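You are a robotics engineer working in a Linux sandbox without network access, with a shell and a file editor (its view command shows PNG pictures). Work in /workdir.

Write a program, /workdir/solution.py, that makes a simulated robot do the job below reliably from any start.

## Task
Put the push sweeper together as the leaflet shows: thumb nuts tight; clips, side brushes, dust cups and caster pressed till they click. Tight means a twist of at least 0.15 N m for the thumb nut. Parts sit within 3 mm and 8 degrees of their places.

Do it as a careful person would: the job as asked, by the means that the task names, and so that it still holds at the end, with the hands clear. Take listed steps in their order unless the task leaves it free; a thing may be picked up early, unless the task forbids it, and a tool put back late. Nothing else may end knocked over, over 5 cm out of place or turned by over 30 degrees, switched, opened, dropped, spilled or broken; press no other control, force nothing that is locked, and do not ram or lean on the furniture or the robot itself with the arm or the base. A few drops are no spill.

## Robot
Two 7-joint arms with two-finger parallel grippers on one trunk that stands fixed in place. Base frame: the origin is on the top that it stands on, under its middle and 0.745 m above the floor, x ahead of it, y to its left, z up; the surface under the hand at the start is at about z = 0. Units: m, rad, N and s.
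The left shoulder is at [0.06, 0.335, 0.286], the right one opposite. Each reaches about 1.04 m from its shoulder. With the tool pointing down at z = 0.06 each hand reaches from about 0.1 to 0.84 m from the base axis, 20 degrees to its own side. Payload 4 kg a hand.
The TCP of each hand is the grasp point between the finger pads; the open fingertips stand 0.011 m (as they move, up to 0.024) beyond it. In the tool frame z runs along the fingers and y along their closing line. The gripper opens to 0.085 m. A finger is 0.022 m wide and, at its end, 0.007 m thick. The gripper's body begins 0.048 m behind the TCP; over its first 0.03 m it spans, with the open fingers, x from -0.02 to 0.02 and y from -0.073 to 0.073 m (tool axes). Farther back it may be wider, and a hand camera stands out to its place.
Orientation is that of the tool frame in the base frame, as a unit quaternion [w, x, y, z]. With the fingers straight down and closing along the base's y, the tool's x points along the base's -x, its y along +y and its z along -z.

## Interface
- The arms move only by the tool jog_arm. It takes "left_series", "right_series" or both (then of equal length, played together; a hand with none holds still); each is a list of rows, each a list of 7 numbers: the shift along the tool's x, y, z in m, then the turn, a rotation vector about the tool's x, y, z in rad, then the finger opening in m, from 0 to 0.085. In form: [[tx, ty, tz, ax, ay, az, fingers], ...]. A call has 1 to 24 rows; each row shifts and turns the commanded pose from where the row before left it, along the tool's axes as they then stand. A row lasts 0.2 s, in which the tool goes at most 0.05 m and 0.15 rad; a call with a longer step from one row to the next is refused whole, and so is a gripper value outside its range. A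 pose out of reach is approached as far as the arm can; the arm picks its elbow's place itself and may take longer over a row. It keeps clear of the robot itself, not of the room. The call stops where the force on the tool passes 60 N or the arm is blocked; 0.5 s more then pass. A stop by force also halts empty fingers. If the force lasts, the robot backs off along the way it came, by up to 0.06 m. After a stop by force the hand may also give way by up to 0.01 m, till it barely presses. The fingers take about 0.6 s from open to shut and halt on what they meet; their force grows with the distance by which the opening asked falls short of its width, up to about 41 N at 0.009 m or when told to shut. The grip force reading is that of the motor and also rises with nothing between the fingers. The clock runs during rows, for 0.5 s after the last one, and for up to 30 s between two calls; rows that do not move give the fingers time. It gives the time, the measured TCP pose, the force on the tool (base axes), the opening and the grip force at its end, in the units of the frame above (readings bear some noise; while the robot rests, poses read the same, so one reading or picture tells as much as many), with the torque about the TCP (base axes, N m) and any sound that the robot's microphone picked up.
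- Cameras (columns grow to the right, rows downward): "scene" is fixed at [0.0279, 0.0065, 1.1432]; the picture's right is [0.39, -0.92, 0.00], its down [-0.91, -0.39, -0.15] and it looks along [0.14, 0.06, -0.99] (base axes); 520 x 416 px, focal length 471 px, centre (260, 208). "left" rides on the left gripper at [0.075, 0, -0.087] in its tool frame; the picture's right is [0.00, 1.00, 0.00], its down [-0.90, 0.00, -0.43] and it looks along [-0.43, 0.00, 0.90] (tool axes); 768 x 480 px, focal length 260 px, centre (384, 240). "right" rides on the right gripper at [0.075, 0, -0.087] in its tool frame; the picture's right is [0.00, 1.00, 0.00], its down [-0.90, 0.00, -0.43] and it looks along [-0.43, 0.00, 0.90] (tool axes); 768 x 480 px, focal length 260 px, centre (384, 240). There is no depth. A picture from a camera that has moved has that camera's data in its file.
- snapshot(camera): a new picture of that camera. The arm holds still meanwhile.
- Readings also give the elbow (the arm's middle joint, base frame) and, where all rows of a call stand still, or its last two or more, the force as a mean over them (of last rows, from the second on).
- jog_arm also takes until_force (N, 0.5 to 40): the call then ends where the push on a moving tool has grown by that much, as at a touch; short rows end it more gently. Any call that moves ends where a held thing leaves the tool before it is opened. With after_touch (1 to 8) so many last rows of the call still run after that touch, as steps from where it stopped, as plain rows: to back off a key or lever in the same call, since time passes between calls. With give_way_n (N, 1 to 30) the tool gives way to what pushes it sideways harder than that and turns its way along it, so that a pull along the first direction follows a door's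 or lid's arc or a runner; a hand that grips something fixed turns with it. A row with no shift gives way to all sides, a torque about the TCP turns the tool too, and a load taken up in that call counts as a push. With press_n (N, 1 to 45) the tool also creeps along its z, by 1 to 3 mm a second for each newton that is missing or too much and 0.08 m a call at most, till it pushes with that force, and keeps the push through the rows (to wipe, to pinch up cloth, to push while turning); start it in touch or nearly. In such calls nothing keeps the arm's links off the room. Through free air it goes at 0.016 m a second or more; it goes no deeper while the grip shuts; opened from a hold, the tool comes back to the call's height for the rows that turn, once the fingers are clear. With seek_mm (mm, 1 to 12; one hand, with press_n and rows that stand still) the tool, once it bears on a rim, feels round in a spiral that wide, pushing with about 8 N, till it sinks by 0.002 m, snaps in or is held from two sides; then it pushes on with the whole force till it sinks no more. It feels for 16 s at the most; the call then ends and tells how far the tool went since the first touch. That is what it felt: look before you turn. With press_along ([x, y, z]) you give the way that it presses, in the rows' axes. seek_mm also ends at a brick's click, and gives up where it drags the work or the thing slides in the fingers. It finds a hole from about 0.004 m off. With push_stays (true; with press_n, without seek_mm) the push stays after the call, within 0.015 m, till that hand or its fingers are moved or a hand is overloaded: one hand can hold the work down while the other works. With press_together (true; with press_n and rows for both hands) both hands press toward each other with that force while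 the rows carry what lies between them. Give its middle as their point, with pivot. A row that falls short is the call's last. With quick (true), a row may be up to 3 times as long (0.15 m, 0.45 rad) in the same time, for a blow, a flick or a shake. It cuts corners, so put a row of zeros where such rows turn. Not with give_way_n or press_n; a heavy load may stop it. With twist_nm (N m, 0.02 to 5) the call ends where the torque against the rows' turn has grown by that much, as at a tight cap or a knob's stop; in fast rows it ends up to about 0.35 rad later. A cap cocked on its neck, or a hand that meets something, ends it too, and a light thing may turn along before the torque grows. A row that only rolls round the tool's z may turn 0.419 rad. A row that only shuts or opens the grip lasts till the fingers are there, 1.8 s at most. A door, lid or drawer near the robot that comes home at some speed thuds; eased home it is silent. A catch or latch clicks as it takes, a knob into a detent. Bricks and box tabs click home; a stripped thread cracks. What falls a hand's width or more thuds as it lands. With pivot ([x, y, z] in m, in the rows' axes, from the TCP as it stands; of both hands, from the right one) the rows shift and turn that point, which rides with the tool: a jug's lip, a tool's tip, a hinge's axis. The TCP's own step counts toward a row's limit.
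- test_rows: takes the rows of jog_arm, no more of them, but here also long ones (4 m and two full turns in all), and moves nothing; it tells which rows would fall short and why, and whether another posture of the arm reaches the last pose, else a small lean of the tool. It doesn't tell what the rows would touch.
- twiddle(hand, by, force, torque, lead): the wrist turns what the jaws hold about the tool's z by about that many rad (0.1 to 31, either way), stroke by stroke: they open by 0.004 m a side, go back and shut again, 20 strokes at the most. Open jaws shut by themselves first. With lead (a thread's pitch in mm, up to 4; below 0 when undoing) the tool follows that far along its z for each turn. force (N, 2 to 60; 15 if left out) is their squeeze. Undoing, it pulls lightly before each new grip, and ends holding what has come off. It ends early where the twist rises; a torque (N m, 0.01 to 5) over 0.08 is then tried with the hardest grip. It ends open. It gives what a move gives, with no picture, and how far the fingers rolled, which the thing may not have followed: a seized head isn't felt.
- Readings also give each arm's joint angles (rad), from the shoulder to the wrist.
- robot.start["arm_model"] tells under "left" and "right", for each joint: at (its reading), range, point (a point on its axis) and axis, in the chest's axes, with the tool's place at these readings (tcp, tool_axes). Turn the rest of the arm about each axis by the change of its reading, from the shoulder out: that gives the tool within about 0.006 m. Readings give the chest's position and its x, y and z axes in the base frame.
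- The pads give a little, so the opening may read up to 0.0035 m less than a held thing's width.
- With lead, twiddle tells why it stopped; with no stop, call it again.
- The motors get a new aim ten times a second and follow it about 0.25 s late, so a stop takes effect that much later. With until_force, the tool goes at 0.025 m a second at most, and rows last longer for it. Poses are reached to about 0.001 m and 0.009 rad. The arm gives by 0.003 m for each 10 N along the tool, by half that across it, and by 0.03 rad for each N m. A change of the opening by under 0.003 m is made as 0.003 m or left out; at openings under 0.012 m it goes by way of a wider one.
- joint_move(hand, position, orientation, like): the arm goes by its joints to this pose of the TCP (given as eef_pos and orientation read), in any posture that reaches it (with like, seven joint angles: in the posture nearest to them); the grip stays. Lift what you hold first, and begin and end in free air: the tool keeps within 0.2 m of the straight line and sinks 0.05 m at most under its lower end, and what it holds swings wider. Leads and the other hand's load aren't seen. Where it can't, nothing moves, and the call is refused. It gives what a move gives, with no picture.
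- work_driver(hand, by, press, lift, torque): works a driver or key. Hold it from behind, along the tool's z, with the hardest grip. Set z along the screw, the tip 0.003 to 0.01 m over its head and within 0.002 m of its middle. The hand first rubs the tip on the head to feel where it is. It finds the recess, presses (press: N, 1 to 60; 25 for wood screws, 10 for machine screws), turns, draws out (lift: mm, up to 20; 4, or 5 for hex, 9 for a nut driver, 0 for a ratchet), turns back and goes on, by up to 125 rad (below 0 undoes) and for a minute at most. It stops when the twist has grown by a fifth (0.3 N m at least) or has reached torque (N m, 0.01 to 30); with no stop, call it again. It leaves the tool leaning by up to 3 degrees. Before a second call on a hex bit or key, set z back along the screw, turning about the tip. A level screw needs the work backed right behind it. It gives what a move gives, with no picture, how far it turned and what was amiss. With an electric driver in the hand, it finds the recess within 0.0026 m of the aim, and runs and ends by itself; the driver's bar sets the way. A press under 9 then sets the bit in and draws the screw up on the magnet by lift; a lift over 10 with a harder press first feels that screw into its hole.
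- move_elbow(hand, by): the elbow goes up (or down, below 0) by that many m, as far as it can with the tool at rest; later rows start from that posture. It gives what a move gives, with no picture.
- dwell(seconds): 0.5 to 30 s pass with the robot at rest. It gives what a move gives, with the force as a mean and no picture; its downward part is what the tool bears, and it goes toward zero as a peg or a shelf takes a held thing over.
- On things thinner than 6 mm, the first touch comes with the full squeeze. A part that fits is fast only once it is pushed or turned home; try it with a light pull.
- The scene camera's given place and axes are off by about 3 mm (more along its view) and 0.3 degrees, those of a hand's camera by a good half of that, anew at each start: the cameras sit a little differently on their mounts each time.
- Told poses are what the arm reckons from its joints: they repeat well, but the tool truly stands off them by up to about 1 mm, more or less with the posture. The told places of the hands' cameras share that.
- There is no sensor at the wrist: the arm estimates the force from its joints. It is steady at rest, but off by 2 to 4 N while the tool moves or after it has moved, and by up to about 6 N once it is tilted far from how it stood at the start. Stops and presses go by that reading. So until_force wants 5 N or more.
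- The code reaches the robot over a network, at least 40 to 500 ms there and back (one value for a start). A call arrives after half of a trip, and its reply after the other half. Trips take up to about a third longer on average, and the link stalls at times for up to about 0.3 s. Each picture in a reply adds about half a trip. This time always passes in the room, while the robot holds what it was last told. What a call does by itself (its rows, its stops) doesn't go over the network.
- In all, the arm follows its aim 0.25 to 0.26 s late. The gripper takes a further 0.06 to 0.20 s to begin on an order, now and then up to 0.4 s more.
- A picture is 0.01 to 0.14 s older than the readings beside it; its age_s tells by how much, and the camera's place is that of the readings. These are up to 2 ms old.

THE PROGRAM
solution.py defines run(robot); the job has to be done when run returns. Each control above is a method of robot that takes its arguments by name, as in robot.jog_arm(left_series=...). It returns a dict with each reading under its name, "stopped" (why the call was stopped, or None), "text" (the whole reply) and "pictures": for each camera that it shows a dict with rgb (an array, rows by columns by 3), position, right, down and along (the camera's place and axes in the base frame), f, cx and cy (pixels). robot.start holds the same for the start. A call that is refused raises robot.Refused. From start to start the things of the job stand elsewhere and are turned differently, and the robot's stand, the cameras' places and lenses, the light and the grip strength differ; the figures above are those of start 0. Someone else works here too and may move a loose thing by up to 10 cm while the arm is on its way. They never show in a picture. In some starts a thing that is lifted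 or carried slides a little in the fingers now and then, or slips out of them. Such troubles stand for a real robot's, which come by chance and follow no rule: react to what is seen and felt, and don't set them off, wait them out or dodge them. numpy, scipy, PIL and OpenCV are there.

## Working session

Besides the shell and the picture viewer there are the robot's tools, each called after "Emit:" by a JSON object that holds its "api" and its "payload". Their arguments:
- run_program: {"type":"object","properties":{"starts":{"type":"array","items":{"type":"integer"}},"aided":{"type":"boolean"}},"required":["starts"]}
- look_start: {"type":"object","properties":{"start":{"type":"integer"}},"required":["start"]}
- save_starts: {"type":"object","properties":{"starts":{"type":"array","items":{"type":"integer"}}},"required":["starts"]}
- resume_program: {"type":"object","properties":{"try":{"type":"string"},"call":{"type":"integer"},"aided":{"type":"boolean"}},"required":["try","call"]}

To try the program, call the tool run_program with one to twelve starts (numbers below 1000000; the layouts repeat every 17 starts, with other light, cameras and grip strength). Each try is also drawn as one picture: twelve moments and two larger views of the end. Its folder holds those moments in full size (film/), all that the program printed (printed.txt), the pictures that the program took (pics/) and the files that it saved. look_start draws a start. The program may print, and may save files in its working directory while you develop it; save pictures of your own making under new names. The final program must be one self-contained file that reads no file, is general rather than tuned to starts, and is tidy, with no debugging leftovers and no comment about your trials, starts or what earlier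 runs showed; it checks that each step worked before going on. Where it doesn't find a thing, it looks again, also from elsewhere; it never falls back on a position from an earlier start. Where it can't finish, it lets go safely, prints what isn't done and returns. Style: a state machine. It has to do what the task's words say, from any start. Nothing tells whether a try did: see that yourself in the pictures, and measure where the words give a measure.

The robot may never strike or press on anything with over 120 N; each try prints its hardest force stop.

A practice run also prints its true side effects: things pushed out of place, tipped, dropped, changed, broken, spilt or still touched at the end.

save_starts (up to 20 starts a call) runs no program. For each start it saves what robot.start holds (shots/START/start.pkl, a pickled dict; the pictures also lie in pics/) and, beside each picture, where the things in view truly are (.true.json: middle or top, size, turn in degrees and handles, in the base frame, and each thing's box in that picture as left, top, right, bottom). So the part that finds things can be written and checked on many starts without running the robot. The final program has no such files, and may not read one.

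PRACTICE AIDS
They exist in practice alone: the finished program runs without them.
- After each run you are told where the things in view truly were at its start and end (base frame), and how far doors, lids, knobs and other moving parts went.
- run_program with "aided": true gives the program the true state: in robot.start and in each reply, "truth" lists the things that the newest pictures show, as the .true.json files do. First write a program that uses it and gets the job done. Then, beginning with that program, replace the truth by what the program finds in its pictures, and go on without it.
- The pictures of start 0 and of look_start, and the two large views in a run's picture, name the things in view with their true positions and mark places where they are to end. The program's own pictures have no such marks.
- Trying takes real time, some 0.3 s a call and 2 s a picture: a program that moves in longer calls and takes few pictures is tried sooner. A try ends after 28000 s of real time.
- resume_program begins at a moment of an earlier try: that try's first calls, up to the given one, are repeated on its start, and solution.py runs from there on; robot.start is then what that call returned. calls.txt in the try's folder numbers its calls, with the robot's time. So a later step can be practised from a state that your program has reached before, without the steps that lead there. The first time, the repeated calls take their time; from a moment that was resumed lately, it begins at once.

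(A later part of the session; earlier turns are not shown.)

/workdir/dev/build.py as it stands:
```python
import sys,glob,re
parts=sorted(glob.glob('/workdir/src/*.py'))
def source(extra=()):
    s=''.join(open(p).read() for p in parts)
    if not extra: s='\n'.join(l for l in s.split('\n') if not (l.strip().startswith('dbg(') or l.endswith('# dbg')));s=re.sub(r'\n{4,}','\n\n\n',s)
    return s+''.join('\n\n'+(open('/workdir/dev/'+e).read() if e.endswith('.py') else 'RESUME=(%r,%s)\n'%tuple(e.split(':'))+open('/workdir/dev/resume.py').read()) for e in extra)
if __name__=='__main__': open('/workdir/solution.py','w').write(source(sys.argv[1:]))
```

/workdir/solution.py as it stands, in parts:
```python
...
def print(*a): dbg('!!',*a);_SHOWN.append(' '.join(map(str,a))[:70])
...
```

```bash
cd /workdir; cat src/f_kinds.py src/g_finder.py
```

```text
# ---------------------------------------------------------------- the kinds of part

def both_sides(x, y, z):
    return [pose(np.array([x, side * y, z]) * MM) for side in (1, -1)]


def in_the_middle(x, z):
    return [pose(np.array([x, 0, z]) * MM)]


def spins_about(axis, degrees):
    return np.array([spun(axis * angle * DEG) for angle in degrees])


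ROUND = spins_about(EZ, range(0, 360, 15))
END_FOR_END = spins_about(EZ, (0, 180))
EITHER_FACE = np.vstack([END_FOR_END, END_FOR_END @ spun(EY * math.pi)])
ONE_WAY = spins_about(EZ, (0,))
ROLLING = np.vstack([spins_about(EY, range(0, 360, 10)) @ spin for spin in END_FOR_END])
UPRIGHT, OVERTURNED, ON_SIDE, ON_END = -EZ, EZ, EX, EY
GEAR_DOWNS = ([EX + 0.55 * EZ], [OVERTURNED])
TILTS = (0, 10, -10, 20, -20, 30, -30, 45, -45)


@dataclass
class Grasps:
    """Frames of the tool in a part's frame, and the part's width between the pads in each."""
    frames: np.ndarray
    widths: np.ndarray

    def __add__(self, other):
        return Grasps(np.vstack([self.frames, other.frames]), np.r_[self.widths, other.widths])

    def __getitem__(self, rows):
        return Grasps(self.frames[rows], self.widths[rows])


def from_above(width, level, tilts=TILTS, spots=(0,), yaws=(90,)):
    """Grasps in which the pads reach down to a level (mm) and close along y, turned by a yaw."""
    frames = []
    for yaw, spot, tilt in itertools.product(yaws, spots, np.multiply(tilts, DEG)):
        aside = np.clip(15 * math.sin(tilt), -10, 10)
        touch = pose(np.array([spot, 0, level + abs(math.sin(tilt)) * (11 - abs(aside))]) * MM, turn(EY * tilt) @ DOWN)
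        frames.append(spun(EZ * yaw * DEG) @ touch @ pose((aside * MM, 0, -tip_reach(width * MM))))
    return Grasps(np.array(frames), np.full(len(frames), width * MM))


def from_all_round(width, axes, points):
    """Grasps that close along one of the axes, with the ends of the pads on one of the points (mm)."""
    frames = [pose(np.multiply(point, MM), aligning(EY, axis)) @ spin
              @ pose((aside * MM, 0, depth * MM - tip_reach(width * MM)))
              for axis, point, spin in itertools.product(axes, points, spins_about(EY, range(0, 360, 15)))
              for aside, depth in itertools.product((-7, -3.5, 0, 3.5, 7), (3.5, 7))]
    return Grasps(np.array(frames), np.full(len(frames), width * MM))


@dataclass(eq=False)
class Kind:
    """How a part looks, how it is held, and where and how it goes into the shell."""
    name: str
    shape: Shape
    places: list                # its frames in the finished shell
    entry: float                # how far above its place it first meets the shell
    tint: tuple                 # log of red and of blue over green
    shade: tuple                # the range of the log of its brightness over the table's
    period: float               # the turn about its z after which it looks the same
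    spins: np.ndarray           # the turns of it that make no difference to its place
    downs: tuple                # the other sides on which it can rest: one trip away from upright, and two
    grasps: Grasps              # to fit it with
    pinches: Grasps             # to take it up with, however it lies
    rights_itself: int = 0      # from how many degrees it falls back upright
    clicks: bool = False
    threaded: bool = False
    meshes: bool = False        # its teeth may come to stand on those of its neighbour
    perch: float = None         # the height of its frame on the stand that it comes on
    stand: Shape = None
    painted: slice = field(default_factory=lambda: slice(None))     # the solids that have its colour
    doubt: float = None         # the score that other things reach as such a part
    nearly_in: float = None     # the height over its place below which nothing can have caught it
    rests: list = field(init=False)     # its frames when it lies on the table
    trips: list = field(init=False)     # how many it takes to set it upright from each of them

    def __post_init__(self):
        self.doubt = self.doubt or (0.4 if self.is_grey else 0.3)
        self.nearly_in = self.nearly_in or self.entry / 2
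        facets = ConvexHull(self.shape.corners).equations
        self.rests, self.trips = [], []
        for trips, downs in enumerate([[UPRIGHT], *self.downs]):
            for down in downs:
                *normal, offset = facets[np.argmax(facets[:, :3] @ unit(down))]
                self.rests.append(pose((0, 0, -offset), aligning(np.array(normal), -EZ)))
                self.trips.append(trips)

    @property
    def likenesses(self):
        """The turns about its z after which it looks the same."""
        return spins_about(EZ, np.arange(0, 359, self.period / DEG or 1))

    @property
    def headroom(self):
        """How far above its place it may stand, to count as seated or be driven home from there."""
        return self.entry + 2 * MM if self.threaded else 6.5 * MM if self.clicks else 2.7 * MM

    @property
    def is_long(self):
        return self.shape.radius > 0.048

    @property
    def is_grey(self):
        return norm(np.array(self.tint)) < 0.2

    @property
    def is_dark(self):
        return self.shade[1] < 0


@dataclass(eq=False)
class Part(Thing):
    kind: Kind
    fitted: bool = False
    score: float = 0.0          # in the view that gave its frame
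    seen_from: float = math.inf
    evidence: float = 0.0       # gathered over all the views of it
    eyes: tuple = ()            # the places from which it has been seen
    studied: bool = False       # its frame comes from several views at once
    askew: bool = False         # it lies on other things, not in one of its rests

    @property
    def is_sure(self):
        return self.studied or self.evidence >= 0.38

    @property
    def is_at_table_height(self):
        """It has been seen from places so far apart that it can't be something on the floor in line with them."""
        return len(self.eyes) > 1 and self.score > 0.6 and norm(np.ptp(self.eyes, axis=0)) > 0.12

    @property
    def trust(self):
        return (self.score - 0.3) / math.sqrt(max(self.seen_from, 0.3))

    @property
    def lean(self):
        return arc((self.frame @ self.kind.spins)[:, 2, 2].max())

    @property
    def is_upright(self):
        return self.lean < (15 if self.askew else 8) * DEG

    def overlaps(self, other):
        return min(self.distance(other.centre[None])[0], other.distance(self.centre[None])[0]) < 3 * MM or (
            norm(self.centre - other.centre) < 0.015)

    def offset_from(self, frame):
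        """The shift of its middle from that in another frame, and the least turn that makes a difference."""
        turns = np.sum((self.frame @ self.kind.spins)[:, :3, :3] * frame[:3, :3], (1, 2))
        return norm(self.centre - apply(frame, self.shape.centre)), arc((turns.max() - 1) / 2)

    def height_over(self, place):
        """How far it stands above a place, or None if it is aside or aslant."""
        shift, twist = self.centre - apply(place, self.shape.centre), self.offset_from(place)[1]
        axis = 1 if self.kind.spins is ROLLING else 2
        lean = arc(abs(self.frame[:3, axis] @ place[:3, axis]))
        return shift[2] if norm(shift[:2]) < 2.7 * MM and lean < 7 * DEG and twist < 12 * DEG else None

    def move_to(self, frame):
        """Takes that one of the frame's likenesses which is nearest to its own."""
        frames = frame @ self.kind.likenesses
        self.frame = frames[np.sum(frames[:, :3, :3] * self.frame[:3, :3], (1, 2)).argmax()]

    @property
    def stand(self):
        """The stand on which it lies, if any."""
        if self.kind.perch and self.is_upright and not self.askew and abs(self.frame[2, 3] - self.kind.perch) < 2.5 * MM:
            return Thing(self.kind.stand, flat_pose(*self.frame[:2, 3], math.atan2(-self.frame[0, 1], self.frame[1, 1])))
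        return None


def gear_kind(name, teeth, radius, x, y, tint, shade, shaft=None):
    return Kind(name, gear_shape(teeth, radius, shaft), both_sides(x, y, 11), 16 * MM, tint, shade, math.tau / teeth,
                ROUND, GEAR_DOWNS[:1 if shaft else 2], from_above(14, 10),
                from_all_round(14, [EX], [(0, 0, 16)]) + from_all_round(2 * radius + 6, [EX], [(0, 0, 4)]),
                30, meshes=True)


SMALL_GEAR = gear_kind("small gear", 12, 9.8, 6, 90, (0.01, -0.02), (-0.45, 0.45))
MIDDLE_GEAR = gear_kind("middle gear", 14, 11.8, 28.4, 76, (0.19, -0.7), (-1, 0.3))
LARGE_GEAR = gear_kind("large gear", 20, 17.7, 61.1, 86.5, (-0.24, 0.43), (-1.2, 0.2), shaft=38)
COMB = Kind(
    "comb", comb_shape(), in_the_middle(15.75, 4.2), 16 * MM, (-0.35, -0.34), (-1.4, 0), 180 * DEG,
    END_FOR_END, ([ON_END], [ON_SIDE]), from_above(10, 6),
    from_all_round(10, [EX], [(0, y, 18) for y in (-34, 0, 34)]) + from_all_round(37, [EZ, -EZ], [(3, 0, 18.5)]))
ROLLER = Kind(
    "roller", roller_shape(), in_the_middle(-19, 31.1), 9 * MM, (0.23, 0.47), (-1, 0.2), 180 * DEG,
    ROLLING, (), from_above(43, -5, TILTS[:7], (-30, 30)),
    from_above(43, -5, TILTS, (-45, -15, 15, 45)), perch=0.033, stand=cradle_shape(85, 63, 75))
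WHEEL = Kind(
    "wheel", wheel_shape(), both_sides(-19, 112.25, 31.1), 32 * MM, (0, 0.06), (-2.8, -0.45), 180 * DEG,
    ROLLING, ([EY - 0.4 * EZ],), from_above(14, 9, (0,), yaws=(0,)),
    from_above(14, 9, (0,), yaws=(0,)) + from_all_round(52, [EX], [(0, 0, 0)]),
    perch=0.033, stand=cradle_shape(28, 8.5, 15.5))
CLIP = Kind(
    "clip", clip_shape(), both_sides(-19, 85.5, 29), 8.2 * MM, (0.52, -0.48), (-0.9, 0.4), 180 * DEG,
    END_FOR_END, ([ON_SIDE, ON_END], [OVERTURNED]), from_above(26.6, 5),
    from_all_round(26.6, [EX], [(0, 0, 10), (0, 10, 10), (0, -10, 10)]) + from_all_round(34, [EY], [(0, 0, 13.5)]),
    20, clicks=True, doubt=0.58)
COVER = Kind(
    "cover", cover_shape(), in_the_middle(61.1, 34.5), 17.5 * MM, (0.01, -0.01), (0.15, 0.9), 180 * DEG,
    EITHER_FACE, (), from_above(46, -5) + from_above(46, -1.5, (0, 10, -10)),
    from_above(46, -1.5, TILTS[:7], (-30, 0, 30)) + from_all_round(6, [EZ], [(12, y, 0) for y in (-10, 10)]),
    70, perch=0.013, stand=Shape([box(-32, 32, -70, 70, 0, 3)]), doubt=0.5)
NUT = Kind(
    "thumb nut", nut_shape(), both_sides(61.1, 27, 37.5), 8.2 * MM, (-0.02, 0.1), (-2.8, -0.3), 0,
    ROUND, ([ON_SIDE], [OVERTURNED]), from_above(25.2, 3, (0,)), from_all_round(25.2, [EX], [(0, 0, 11)]), 20,
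    threaded=True)
BRUSH = Kind(
    "side brush", brush_shape(), both_sides(61.1, 86.5, 39), 10 * MM, (0.83, -0.02), (-1.3, 0.2), 120 * DEG,
    ROUND, ([OVERTURNED],), from_above(27.8, 3, spots=(-7, 7)),
    from_all_round(27.8, [EX], [(0, 0, 4), (0, 0, 11)]), 90, clicks=True, painted=slice(1))
CASTER = Kind(
    "caster", caster_shape(), in_the_middle(-69, 30), 9 * MM, (0, 0.01), (-0.7, 0.15), 0,
    ROUND, ([ON_SIDE],), from_above(23, 3), from_all_round(23, [EX], [(0, 0, 14)]), 10, clicks=True)
CUP = Kind(
    "dust cup", cup_shape(), both_sides(-69.1, 64.45, 4.2), 16 * MM, (-0.05, 0.06), (-0.7, 0.5), 360 * DEG,
    ONE_WAY, ([ON_END, -ON_END], [OVERTURNED, ON_SIDE, -ON_SIDE]),
    from_above(40, 28.5, TILTS[:7], (-9, 9), (90, -90)),
    from_all_round(40, [EX, -EX], [(0, 0, 29), (0, 0, 5)]) + from_all_round(34, [EZ, -EZ], [(0, 0, 17)]),
    20, clicks=True, nearly_in=3.1 * MM)
KINDS = (SMALL_GEAR, MIDDLE_GEAR, LARGE_GEAR, COMB, ROLLER, WHEEL, CLIP, COVER, NUT, BRUSH, CASTER, CUP)


# ---------------------------------------------------------------- finding the parts

def disc(radius):
    return cv2.getStructuringElement(cv2.MORPH_ELLIPSE, (2 * radius + 1,) * 2)


def silhouette(view, thing, solids=slice(None)):
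    """A window of the picture round a thing, and the pixels in it that these of its solids cover."""
    around = view.project(thing.corners)
    low = np.clip(around.min(0) - 9, 0, PICTURE_SIZE - 1).astype(int)
    high = np.clip(around.max(0) + 11, low + 1, PICTURE_SIZE).astype(int)
    mask = np.zeros((high - low)[::-1], np.uint8)
    for solid in thing.shape.solids[solids]:
        pixels = np.clip(np.round(view.project(apply(thing.frame, solid.corners))), -9999, 9999) - low
        cv2.fillConvexPoly(mask, cv2.convexHull(np.int32(pixels)), 1)
    return np.s_[low[1]:high[1], low[0]:high[0]], mask


def paint_of(view, kind, shade):
    """The pixels that have about the colour of such a part."""
    if not kind.is_grey:
        hue = np.arctan2(view.tint[..., 1], view.tint[..., 0])
        return (norm(view.tint) > 0.19) & (np.abs(hue - math.atan2(*kind.tint[::-1])) < 16 * DEG)
    return (norm(view.tint - np.multiply(kind.tint, kind.is_dark)) <= 0.19) & (shade > kind.shade[0]) & (shade < kind.shade[1])


def ends_match(view, caster):
    """1 if the caster's ball glints and its bore is dark, as far as they are in sight; less if not."""
    def brightness(points):
        return view.sample(view.bright, view.project(apply(caster.frame, points)))

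    eye = apply(inverse(caster.frame), view.eye)
    ball = np.array([(*spot, z) for radius, z in ((6.5, 22), (4.5, 24.5), (2, 25.8)) for spot in circle(radius)]) * MM
    ball = ball[~caster.shape.hides(eye, ball, -MM)]
    bore, rim = (brightness(np.insert(circle(radius), 2, 0, 1) * MM) for radius in (2, 7.5))
    glint = np.ptp(brightness(ball)) if len(ball) > 20 else 1
    depth = np.median(rim) - bore.max() if unit(eye)[2] < -0.35 else 1
    return np.interp(glint, (0.15, 0.45), (0.75, 1)) * np.interp(depth, (0, 0.15), (0.75, 1))


def ways_to_lie(kind):
    """Each rest of a part, with the yaws that tell its looks apart."""
    for rest in [pose((0, 0, kind.perch or 0))] * bool(kind.perch) + kind.rests:
        period = kind.period if abs(rest[2, 2]) > 0.99 else math.tau
        yield rest, np.arange(0, period + 1e-3, np.clip(2.5 * MM / kind.shape.radius, 2 * DEG, period / 4 + 1e-2))


class Finder:
    """Picks the parts that lie on the table out of one view: blobs of their colour give guesses, their edges decide."""

    def __init__(self, view, others, kinds=KINDS):
        self.view, self.others, self.kinds = view, others, kinds
        pixels = np.mgrid[2:PICTURE_SIZE[1]:4, 2:PICTURE_SIZE[0]:4].reshape(2, -1)[::-1].T
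        ground = view.on_level(pixels, 0.005)
        near = norm(ground - view.eye) < min(0.75, 2.4 * view.eye[2])
        clear = (view.shows(ground, others, 3 * MM) & near).reshape(PICTURE_SIZE[::-1] // 4)
        self.clear = cv2.resize(np.uint8(clear), tuple(PICTURE_SIZE), interpolation=cv2.INTER_NEAREST) > 0
        self.free = self.clear.copy()
        coarse = np.uint8(np.clip(np.exp(view.bright[2::4, 2::4]) * 110, 1, 255))
        coarse[~clear] = (np.indices(clear.shape).sum(0) % 2 * 255)[~clear]
        table = cv2.medianBlur(coarse, 2 * int(0.02 * view.focal / view.eye[2]) + 1)
        self.shade = view.bright - np.log(np.clip(cv2.resize(table, tuple(PICTURE_SIZE)), 10, 128) / 110)
        detail = cv2.GaussianBlur(self.shade, (0, 0), 0.8) - cv2.GaussianBlur(self.shade, (0, 0), 2.5)
        self.busy = np.abs(detail) > 0.035 + 0.5 * view.grain
        self.paints = {kind: paint_of(view, kind, self.shade) for kind in KINDS}
        grey, soft = norm(view.tint) <= 0.19, cv2.GaussianBlur(view.tint, (0, 0), 1.5)
        for kind in (NUT, WHEEL):           # darker than the shadows round about
            width = int(np.clip(1.6 * kind.shape.radius * view.focal / view.eye[2], 10, 60))
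            around = cv2.morphologyEx(self.shade, cv2.MORPH_CLOSE, np.ones((2 * width + 1,) * 2, np.uint8))
            self.paints[kind] &= self.shade < np.minimum(around, 0) - 0.35
        blueness, brighter = soft[..., 1] - soft[..., 0], cv2.GaussianBlur(self.shade, (0, 0), 1.5) > 0.1
        self.paints[CUP] = (norm(view.tint) <= 0.26) & (blueness > 0.06)
        self.cores = {CUP: (blueness > 0.1, brighter), **dict.fromkeys((NUT, WHEEL), (self.shade < -0.9, self.shade < -0.6))}
        self.paints[SMALL_GEAR] = self.paints[CASTER] = grey & (
            cv2.morphologyEx(np.uint8(self.busy), cv2.MORPH_CLOSE, disc(3)) > 0)

    def guesses(self, kind):
        """The middle of each blob that has about the size of such a part, and how far from it to search (px)."""
        size = np.sort(np.ptp(np.vstack([solid.corners for solid in kind.shape.solids[kind.painted]]), axis=0))
        found = []
        for core in (*self.cores.get(kind, ()), True):
            paint = np.uint8(self.paints[kind] & self.free & core)
            _, _, stats, middles = cv2.connectedComponentsWithStats(cv2.morphologyEx(paint, cv2.MORPH_OPEN, disc(1)))
            for area, middle in zip(stats[1:, cv2.CC_STAT_AREA], middles[1:]):
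                place = self.view.on_level(middle, 0.015)
                scale = self.view.focal / ((place - self.view.eye) @ self.view.frame[:3, 2])
                reach = int(np.clip(0.3 * size[2] * scale, 6, SWEEP_REACH))
                if 0.3 * size[0] * size[2] < area / scale ** 2 < 3.5 * size[1] * size[2] and all(
                        norm(middle - other) > 0.6 * reach for _, other, _ in found):
                    found.append((area / scale ** 2, middle, reach))
        return [guess[1:] for guess in sorted(found, key=lambda guess: -guess[0])[:12]]

    def judged(self, part):
        """The part, fitted to the picture and given a score from 0 to 1."""
        view, kind = self.view, part.kind
        outline = Outline(view, part, self.others, 400)
        frame = settle([outline], part, ON_TABLE, reaches=(3, 2, 2))
        if kind.is_long and len(outline) >= 8 and abs(frame[2, 1]) < 0.3:
            slid = [frame @ pose(EY * by) for by in np.arange(-0.4, 0.4, 0.0125) * part.shape.radius]
            part = part.at(max(slid, key=outline.agreement))
            outline = Outline(view, part, self.others, 400)
            frame = settle([outline], part, ON_TABLE, reaches=(3, 2, 2))
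        part = Part(kind.shape, frame, kind, seen_from=float(norm(part.centre - view.eye)))
        window, whole = silhouette(view, part)
        inside = (cv2.erode(silhouette(view, part, kind.painted)[1], disc(1)) > 0) & self.clear[window]
        ring = (cv2.dilate(whole, disc(8)) > cv2.dilate(whole, disc(4))) & self.free[window]
        if inside.sum() < 30 or ring.sum() < 30 or outline.share < 0.7:
            return part
        shade, tint = np.median(self.shade[window][inside]), np.median(view.tint[window][inside], 0)
        paint = self.paints[kind][window] & (np.abs(self.shade[window] - shade) < (0.15 if kind is CUP else math.inf))
        crowding = (self.busy[window] | paint if kind.is_grey and kind is not CUP else paint)[ring].mean()
        part.score = outline.agreement(frame) * (1 - max(0, crowding - 0.15) * (0.5 if kind.perch else 1))
        shadow = min(np.median(self.shade[window][ring]), 0)
        part.score *= np.clip(1 + 4 * min(shade - shadow - kind.shade[0], kind.shade[1] - shade), 0, 1)
        if kind.is_grey:
            part.score *= np.clip(2 - norm(tint - kind.tint) / (0.15 if kind.is_dark else 0.07), 0, 1)
        else:
            part.score *= min(1, paint[inside].mean() / 0.75, norm(tint) / norm(np.array(kind.tint)) / 0.6)
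        if kind in (ROLLER, WHEEL) and part.is_upright:
            red, blue = view.tint[window][ring].T
            on_wood = np.mean((red > 0.05) & (blue < -0.1)) > 0.08
            part.score *= 1 if on_wood == bool(part.stand) else 0.75
        part.score *= ends_match(view, part) if kind is CASTER else 1
        return part

    def best_at(self, kind, middle, reach):
        """The way in which such a part lies at this pixel, if it does."""
        best = None
        for order, (rest, yaws) in enumerate(ways_to_lie(kind)):
            part = Part(kind.shape, rest, kind)
            part.frame = shifted(rest, self.view.on_level(middle, part.centre[2]) - part.centre)
            part = max((self.judged(part.at(sweep(self.view, part, some, reach, self.others)))
                        for some in np.array_split(yaws, 2 if yaws[-1] > 5 else 1)), key=lambda p: p.score)
            part.score *= 0.96 if order and kind is not CASTER else 1
            if best is None or part.score > best.score:
                best = part
            if (order or not kind.perch) and (best.score > 0.85 or best.score < 0.12 and kind.is_grey):
                break
        return best

    def misses(self, part):
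        """Whether the part is not there, although the view shows its spot plainly."""
        view = self.view
        if part.askew or norm(part.centre - view.eye) > np.clip(part.seen_from, 0.35, 0.5):
            return False
        plain = view.shows(part.corners[::5], self.others).mean() > 0.9 and view.sample(self.clear, view.project(part.centre))
        if plain and part.is_sure:
            return refit(view, part, leeway((4, 4, 0), (0, 0, 4)), ON_TABLE, others=self.others)[1] < 0.27
        return plain and self.judged(part).score < part.kind.doubt - 0.05

    def parts(self, known=()):
        """All the parts that the view shows; those that are known are also tried where they lay."""
        known = [part for part in known if not part.askew and self.view.shows(part.centre[None], self.others)[0]]
        found, candidates = [], []

        def accept(least):
            for part in sorted(candidates, key=lambda p: -p.score):
                window, whole = silhouette(self.view, part)
                if part.score > least and self.free[window][(whole > 0) & self.clear[window]].mean() > 0.5:
                    found.append(part)
                    self.free[window][cv2.dilate(whole, disc(3)) > 0] = False

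        for kinds in ([k for k in KINDS if not k.is_grey], (COVER, CUP), (WHEEL,), (NUT, SMALL_GEAR, CASTER)):
            candidates += [self.judged(part) for part in known if part.kind in kinds]
            candidates += [self.best_at(kind, *guess) for kind in kinds if kind in self.kinds
                           for guess in self.guesses(kind)]
            accept(0.6 if kinds[0].is_grey else 0.45)
        accept(0.4)
        return found


def lattice(half, step):
    """Offsets within half a box's size."""
    return np.stack(np.meshgrid(*[np.arange(-(h // step), h // step + 0.5) * step for h in half]), -1).reshape(-1, 3)


class Locator:
    """Finds one part in several views at once, where one view can't tell how it lies."""

    UNKNOWN = 0.3

    def __init__(self, kind, views, others):
        self.kind, self.views, self.others = kind, views, others
        self.paints = [self.paint_in(view) for view in views]
        self.chance = np.random.default_rng(0)
        body = Shape(kind.shape.solids[kind.painted])
        flesh = self.chance.uniform(body.low, body.high, (3000, 3))
        flesh = flesh[(body.distance(flesh) < -0.7 * MM)]
        self.flesh = flesh[:600][np.argsort(-norm(flesh[:600] - body.centre))[:400:5]]

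    def paint_in(self, view):
        """1 where the picture has the part's colour and nothing known has it, 0 where it has another."""
        kind, is_pale = self.kind, self.kind.is_grey and not self.kind.is_dark
        shadow = 1.3 if kind is COVER else 0.4 * is_pale
        paint = np.float32(paint_of(view, kind, np.clip(np.mean(kind.shade), view.bright, view.bright + shadow)))
        alike = [part for part in self.others if isinstance(part, Part) and (
            part.kind is kind or part.kind.is_grey and kind.is_grey
            and min(kind.shade[1], part.kind.shade[1]) > max(kind.shade[0] - shadow, part.kind.shade[0]))]
        telling = np.full(paint.shape, not is_pale)
        for thing in self.others:
            window, mask = silhouette(view, thing)
            telling[window] |= mask > 0
        for thing in alike:
            window, mask = silhouette(view, thing)
            telling[window] &= cv2.dilate(mask, disc(2)) == 0
        paint[~telling] *= self.UNKNOWN
        window, mask = silhouette(view, view.blockers[0])
        paint[window][cv2.dilate(mask, disc(3)) > 0] = self.UNKNOWN
        return paint

    def votes(self, points, paints):
        return np.mean([view.sample(paint, view.project(points)) for view, paint in zip(self.views, paints)], 0)

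    def colouring(self, part):
        """For each point of the part that is in sight: whether it has the part's colour."""
        flesh = apply(part.frame, self.flesh)
        return np.concatenate([view.sample(paint, view.project(flesh[view.shows(flesh, self.others)])) > 0
                               for view, paint in zip(self.views, self.paints)] + [[False]])

    def outlines(self, part, most):
        return [outline for outline in (Outline(view, part, self.others, most) for view in self.views) if len(outline) >= 8]

    def slid(self, frame, offsets):
        """The frame, moved by the offset that brings its outlines nearest to edges, with a rough score."""
        part = Thing(self.kind.shape, frame)
        scores, shares = np.zeros(len(offsets)), 0.5
        for outline in self.outlines(part, 160):
            shifts = outline.view.project(part.centre + offsets) - outline.view.project(part.centre)
            scores, shares = scores + outline.share * outline.slid(frame, np.round(shifts).astype(int)), shares + outline.share
        return scores.max() / shares, shifted(frame, offsets[scores.argmax()])

    def judged(self, frame, free):
        """The part, fitted to all the views from this frame and given a score from 0 to 1."""
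        kind = self.kind
        part = Part(kind.shape, frame, kind, studied=True)
        part.frame = settle(self.outlines(part, 250), part, free, reaches=(5, 4, 3))
        if 0 < kind.period < math.pi:
            spins = spins_about(EZ, np.linspace(0, kind.period / DEG, 30 if kind is BRUSH else 5, endpoint=False))
            part.frame = max((self.slid(part.frame @ spin, np.zeros((1, 3))) for spin in spins), key=lambda s: s[0])[1]
        part.frame = settle(self.outlines(part, 400), part, free, reaches=(3, 2, 2))
        outlines, flesh = self.outlines(part, 400), apply(part.frame, self.flesh)
        shares = np.array([outline.share for outline in outlines])
        if shares.sum() > 1:
            agreements = [outline.agreement(part.frame) * (ends_match(outline.view, part) if kind is CASTER else 1)
                          for outline in outlines]
            sunk = -min([thing.distance(flesh).min() for thing in self.others] + [part.corners[:, 2].min()])
            part.score = shares @ agreements / shares.sum() * min(1, self.colouring(part).mean() / 0.75)
            part.score *= np.interp(sunk, (1.5 * MM, 5 * MM), (1, 0.5))
            part.seen_from = min(norm(view.eye - part.centre) for view in self.views)
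        return part

    def best_of(self, frames, offsets, free, count):
        trials = sorted((self.slid(frame, offsets) for frame in frames), key=lambda trial: -trial[0])[:count]
        return max((self.judged(frame, free) for _, frame in trials), key=lambda part: part.score)

    def at_rest(self, near):
        """The part in one of its rests on the table, close to a point."""
        frames = [flat_pose(0, 0, yaw) @ rest for rest, yaws in ways_to_lie(self.kind) for yaw in yaws]
        frames = [shifted(frame, (near - apply(frame, self.kind.shape.centre)) * (1, 1, 0)) for frame in frames]
        return self.best_of(frames, lattice((0.0125, 0.0125, 0), MM), leeway((5, 5, 0.7), (0.5, 0.5, 10)), 10)

    def askew(self, cells):
        """The part in any pose, where its colour shows among these points."""
        votes, found = self.votes(cells, [cv2.GaussianBlur(paint, (0, 0), 4) for paint in self.paints]), []
        offsets, free = lattice((0.0045,) * 3, 1.5 * MM), leeway((5,) * 3, (15,) * 3)
        while not found or len(found) < 3 and votes.max() > 0.4 and max(part.score for part in found) < 0.6:
            peak = cells[votes.argmax()]
            votes[norm(cells - peak) < 0.025] = 0
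            found.append(self.best_of(self.filling(peak), offsets, free, 20))
        part = max(found, key=lambda part: part.score)
        slides, rolls = [pose(EY * by * MM) for by in range(-45, 46, 3)], spins_about(EY, range(-20, 21, 4))
        for moves in (slides, rolls) * (2 if self.kind.is_long else 0):
            part = max(part, self.best_of(part.frame @ moves, offsets, free, 4), key=lambda part: part.score)
        part.askew = True
        return part

    def filling(self, point):
        """Various frames in which the part holds this point and is covered by its colour in all the views."""
        paints, draw = [cv2.GaussianBlur(paint, (0, 0), 1.5) for paint in self.paints], self.chance
        flesh = self.flesh - self.kind.shape.centre

        def merit(axes, centres):
            points = flesh @ axes.transpose(0, 2, 1) + centres[:, None]
            return self.votes(points, paints).mean(1) + 30 * np.minimum(points[..., 2].min(1), 0)

        axes = Rotation.from_quat(draw.normal(size=(4000, 4))).as_matrix()
        centres = point - np.einsum("nij,nj->ni", axes, draw.choice(flesh, len(axes))) * draw.uniform(size=(len(axes), 1))
        merits = merit(axes, centres)
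        axes, centres, merits = (array[np.argsort(-merits)[:300]] for array in (axes, centres, merits))
        for scale in np.geomspace(4 * MM, 0.7 * MM, 40):
            turns = Rotation.from_rotvec(draw.normal(0, 0.6 * scale / self.kind.shape.radius, centres.shape))
            trial = turns.as_matrix() @ axes, centres + draw.normal(0, 0.6 * scale, centres.shape)
            new = merit(*trial)
            better = new > merits
            axes[better], centres[better], merits[better] = trial[0][better], trial[1][better], new[better]
        frames, symmetry = [], self.kind.spins[:, :3, :3]
        for k in np.argsort(-merits):
            if len(frames) < 60 and all(np.sum((f[:3, :3] @ symmetry) * axes[k], (1, 2)).max() < 2.93 for f in frames):
                frames.append(pose(centres[k] - axes[k] @ self.kind.shape.centre, axes[k]))
        return frames
```

```bash
cd /workdir; python dev/build.py; awk 'length>120{print length": "FNR": "$0}' solution.py | cut -c1-200; python - <<'E'
import ast,re
s=open('/workdir/solution.py').read();t=ast.parse(s)
names=set()
for n in ast.walk(t):
    if isinstance(n,(ast.FunctionDef,ast.ClassDef)): names.add(n.name)
    elif isinstance(n,ast.Name) and isinstance(n.ctx,ast.Store): names.add(n.id)
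    elif isinstance(n,ast.Attribute) and isinstance(n.ctx,ast.Store): names.add(n.attr)
    elif isinstance(n,ast.alias): names.add(n.asname or n.name)
    elif isinstance(n,ast.arg): names.add(n.arg)
print([n for n in sorted(names) if len(re.findall(r'\b'+n+r'\b',s))<2])
# unused locals
for f in ast.walk(t):
    if isinstance(f,ast.FunctionDef):
        st={n.id for n in ast.walk(f) if isinstance(n,ast.Name) and isinstance(n.ctx,ast.Store)}|{a.arg for a in f.args.args}
        ld={n.id for n in ast.walk(f) if isinstance(n,ast.Name) and isinstance(n.ctx,ast.Load)}
        if st-ld-{'_','self'}: print(f.name,st-ld)
print(len(s.split('\n')), 'dbg' in s)
E
```

```text
125: 334:     return Shape([rod(11.55, 0, 18.5), rod(11.55, 18.5, 20.4, top=9.5)] + solids, 2 * [mark(circle(4.5), 0, facing=-1)], 1.5)
122: 397:     body = [(0, 0, -72, 20), (0, 0, -95, 30), (0, 0, -122, 42), (-42, 0, -103, 28), (79, 10, -99, 23), (79, -10, -99, 23),
124: 639:         spots = (np.clip(np.round(pixels).astype(int), 0, PICTURE_SIZE - 1) + SWEEP_REACH) @ strides + facing * maps[0].size
133: 640:         return np.float32(lengths / lengths.sum()) @ maps.take(spots[:, None] + np.clip(shifts, -SWEEP_REACH, SWEEP_REACH) @ strides)
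122: 711:             best_frame = shifted(frame, view.on_level(view.project(centre) + shifts[scores.argmax()], centre[2]) - centre)
125: 741:     return np.mgrid[-0.4:0.9:step, -0.95:0.95:step, 0:1].reshape(3, -1).T, np.mgrid[-0.4:0.9:step, -0.95:0.95:step].shape[1:]
121: 993:         if self.kind.perch and self.is_upright and not self.askew and abs(self.frame[2, 3] - self.kind.perch) < 2.5 * MM:
121: 994:             return Thing(self.kind.stand, flat_pose(*self.frame[:2, 3], math.atan2(-self.frame[0, 1], self.frame[1, 1])))
127: 1074:     return (norm(view.tint - np.multiply(kind.tint, kind.is_dark)) <= 0.19) & (shade > kind.shade[0]) & (shade < kind.shade[1])
125: 1123:         self.cores = {CUP: (blueness > 0.1, brighter), **dict.fromkeys((NUT, WHEEL), (self.shade < -0.9, self.shade < -0.6))}
126: 1196:         plain = view.shows(part.corners[::5], self.others).mean() > 0.9 and view.sample(self.clear, view.project(part.centre))
124: 1271:         return [outline for outline in (Outline(view, part, self.others, most) for view in self.views) if len(outline) >= 8]
127: 1279:             scores, shares = scores + outline.share * outline.slid(frame, np.round(shifts).astype(int)), shares + outline.share
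122: 1337:         centres = point - np.einsum("nij,nj->ni", axes, draw.choice(flesh, len(axes))) * draw.uniform(size=(len(axes), 1))
124: 1381:         self.hoped = 0.0                    # the room beyond the bounds on which a trip counts; the arm feels its way there
124: 1563:             gaps = np.array([(slack[reached] - 0.05) / 0.25, (walls + 0.012) / 0.05, (robot - 0.009) / 0.03, table / 0.004])
124: 1576:         tools[:, :3, 3] = np.c_[middle[0] + out * np.cos(heading), middle[1] + out * np.sin(heading), draw(*heights, count)]
122: 1581:         """Postures that lead to the goal by straight moves of the joints, or None. A higher power tries shorter moves."""
123: 1631:         raised, slack = self.chain.solve(np.array([shifted(tool, EZ * up) for tool in tools for up in (0.02, 0.06, 0.15)]))
127: 1635:         stops = np.vstack([upright, upright + upright[:, [2]] * (1, 0, -1, 0, 0, 0, 0), raised[slack > 0], tucked, *self.trail,
124: 1664:         """Where a leg leads into space that may hold a wall, gains that space in steps so short that it is only touched."""
122: 1712:         merits = [10 * min(margin, 0) + min(room_left(posture, tool), 0.12) - 0.01 * abs(heading - 0.3 * headings[-1] / 3)
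121: 1765:         return bool(self.jog(np.tile(np.r_[EZ * lead / math.tau, EZ] * angle / count, (count, 1)), **options)["stopped"])
124: 1820:     frames, rests, costs = zip(*((frame @ spin, rest @ spin, cost) for frame, rest, cost in choices for spin in kind.spins))
126: 1899:             plan = cheapest(self.direct(part, placings, play, self.room.obstacles(part)) for part in parts if part.is_upright)
128: 1948:             plans.append(Plan(arm, part, holds.frames[rows[k]], holds.widths[rows[k]], goals[k, spot], costs[k, spot] + onward))
124: 2086:         things = self.room.fixtures() + [arm.chain.column() for arm in self.arms] + self.room.stands * (not part.kind.perch)
122: 2177:         self.room.parts = [old for old in self.room.parts if old.fitted or old.studied or not old.overlaps(part)] + [part]
128: 2383:             if all(sum(part.kind is kind and part.evidence > 0.2 for part in room.loose) >= len(kind.places) for kind in KINDS):
123: 2440:             self.leads += [partial(scout.doubt, room.shell.centre, 0.7)] + [scout.look_round] * 8 + [scout.dismissed.clear]
124: 2454:         if self.plan.place is not None and self.sits(part, self.plan.place) and (self.rejections < 2 or self.kind.threaded):
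124: 2524:         if self.rounds < PATIENCE and (has_slid or any(other.overlaps(part) for other in self.room.loose if other.is_sure)):
121: 2549:         return norm(self.seat()[:3, 3] - before[:3, 3]) > 0.012 or norm(turn_of(self.seat() @ inverse(before))) > 5 * DEG
121: 2665:         """One short stroke, bearing down to hold the shell; gives the turn after which the nut felt tight, if it did."""
123: 2759:                 self.is_placed |= self.plan.place is not None and norm((self.last_place - self.placed.centre)[:2]) < 4 * MM
['LEAFLET_SHEET', '__add__', '__getitem__', '__len__', '__post_init__', 'align', 'approach', 'check', 'choose', 'clear_hands', 'get_bearings', 'give_up', 'press', 'record', 'recover', 'release', 'screw_down', 'set_aside', 'start_thread', 'survey', 'tighten', 'wrap']
2804 False
```

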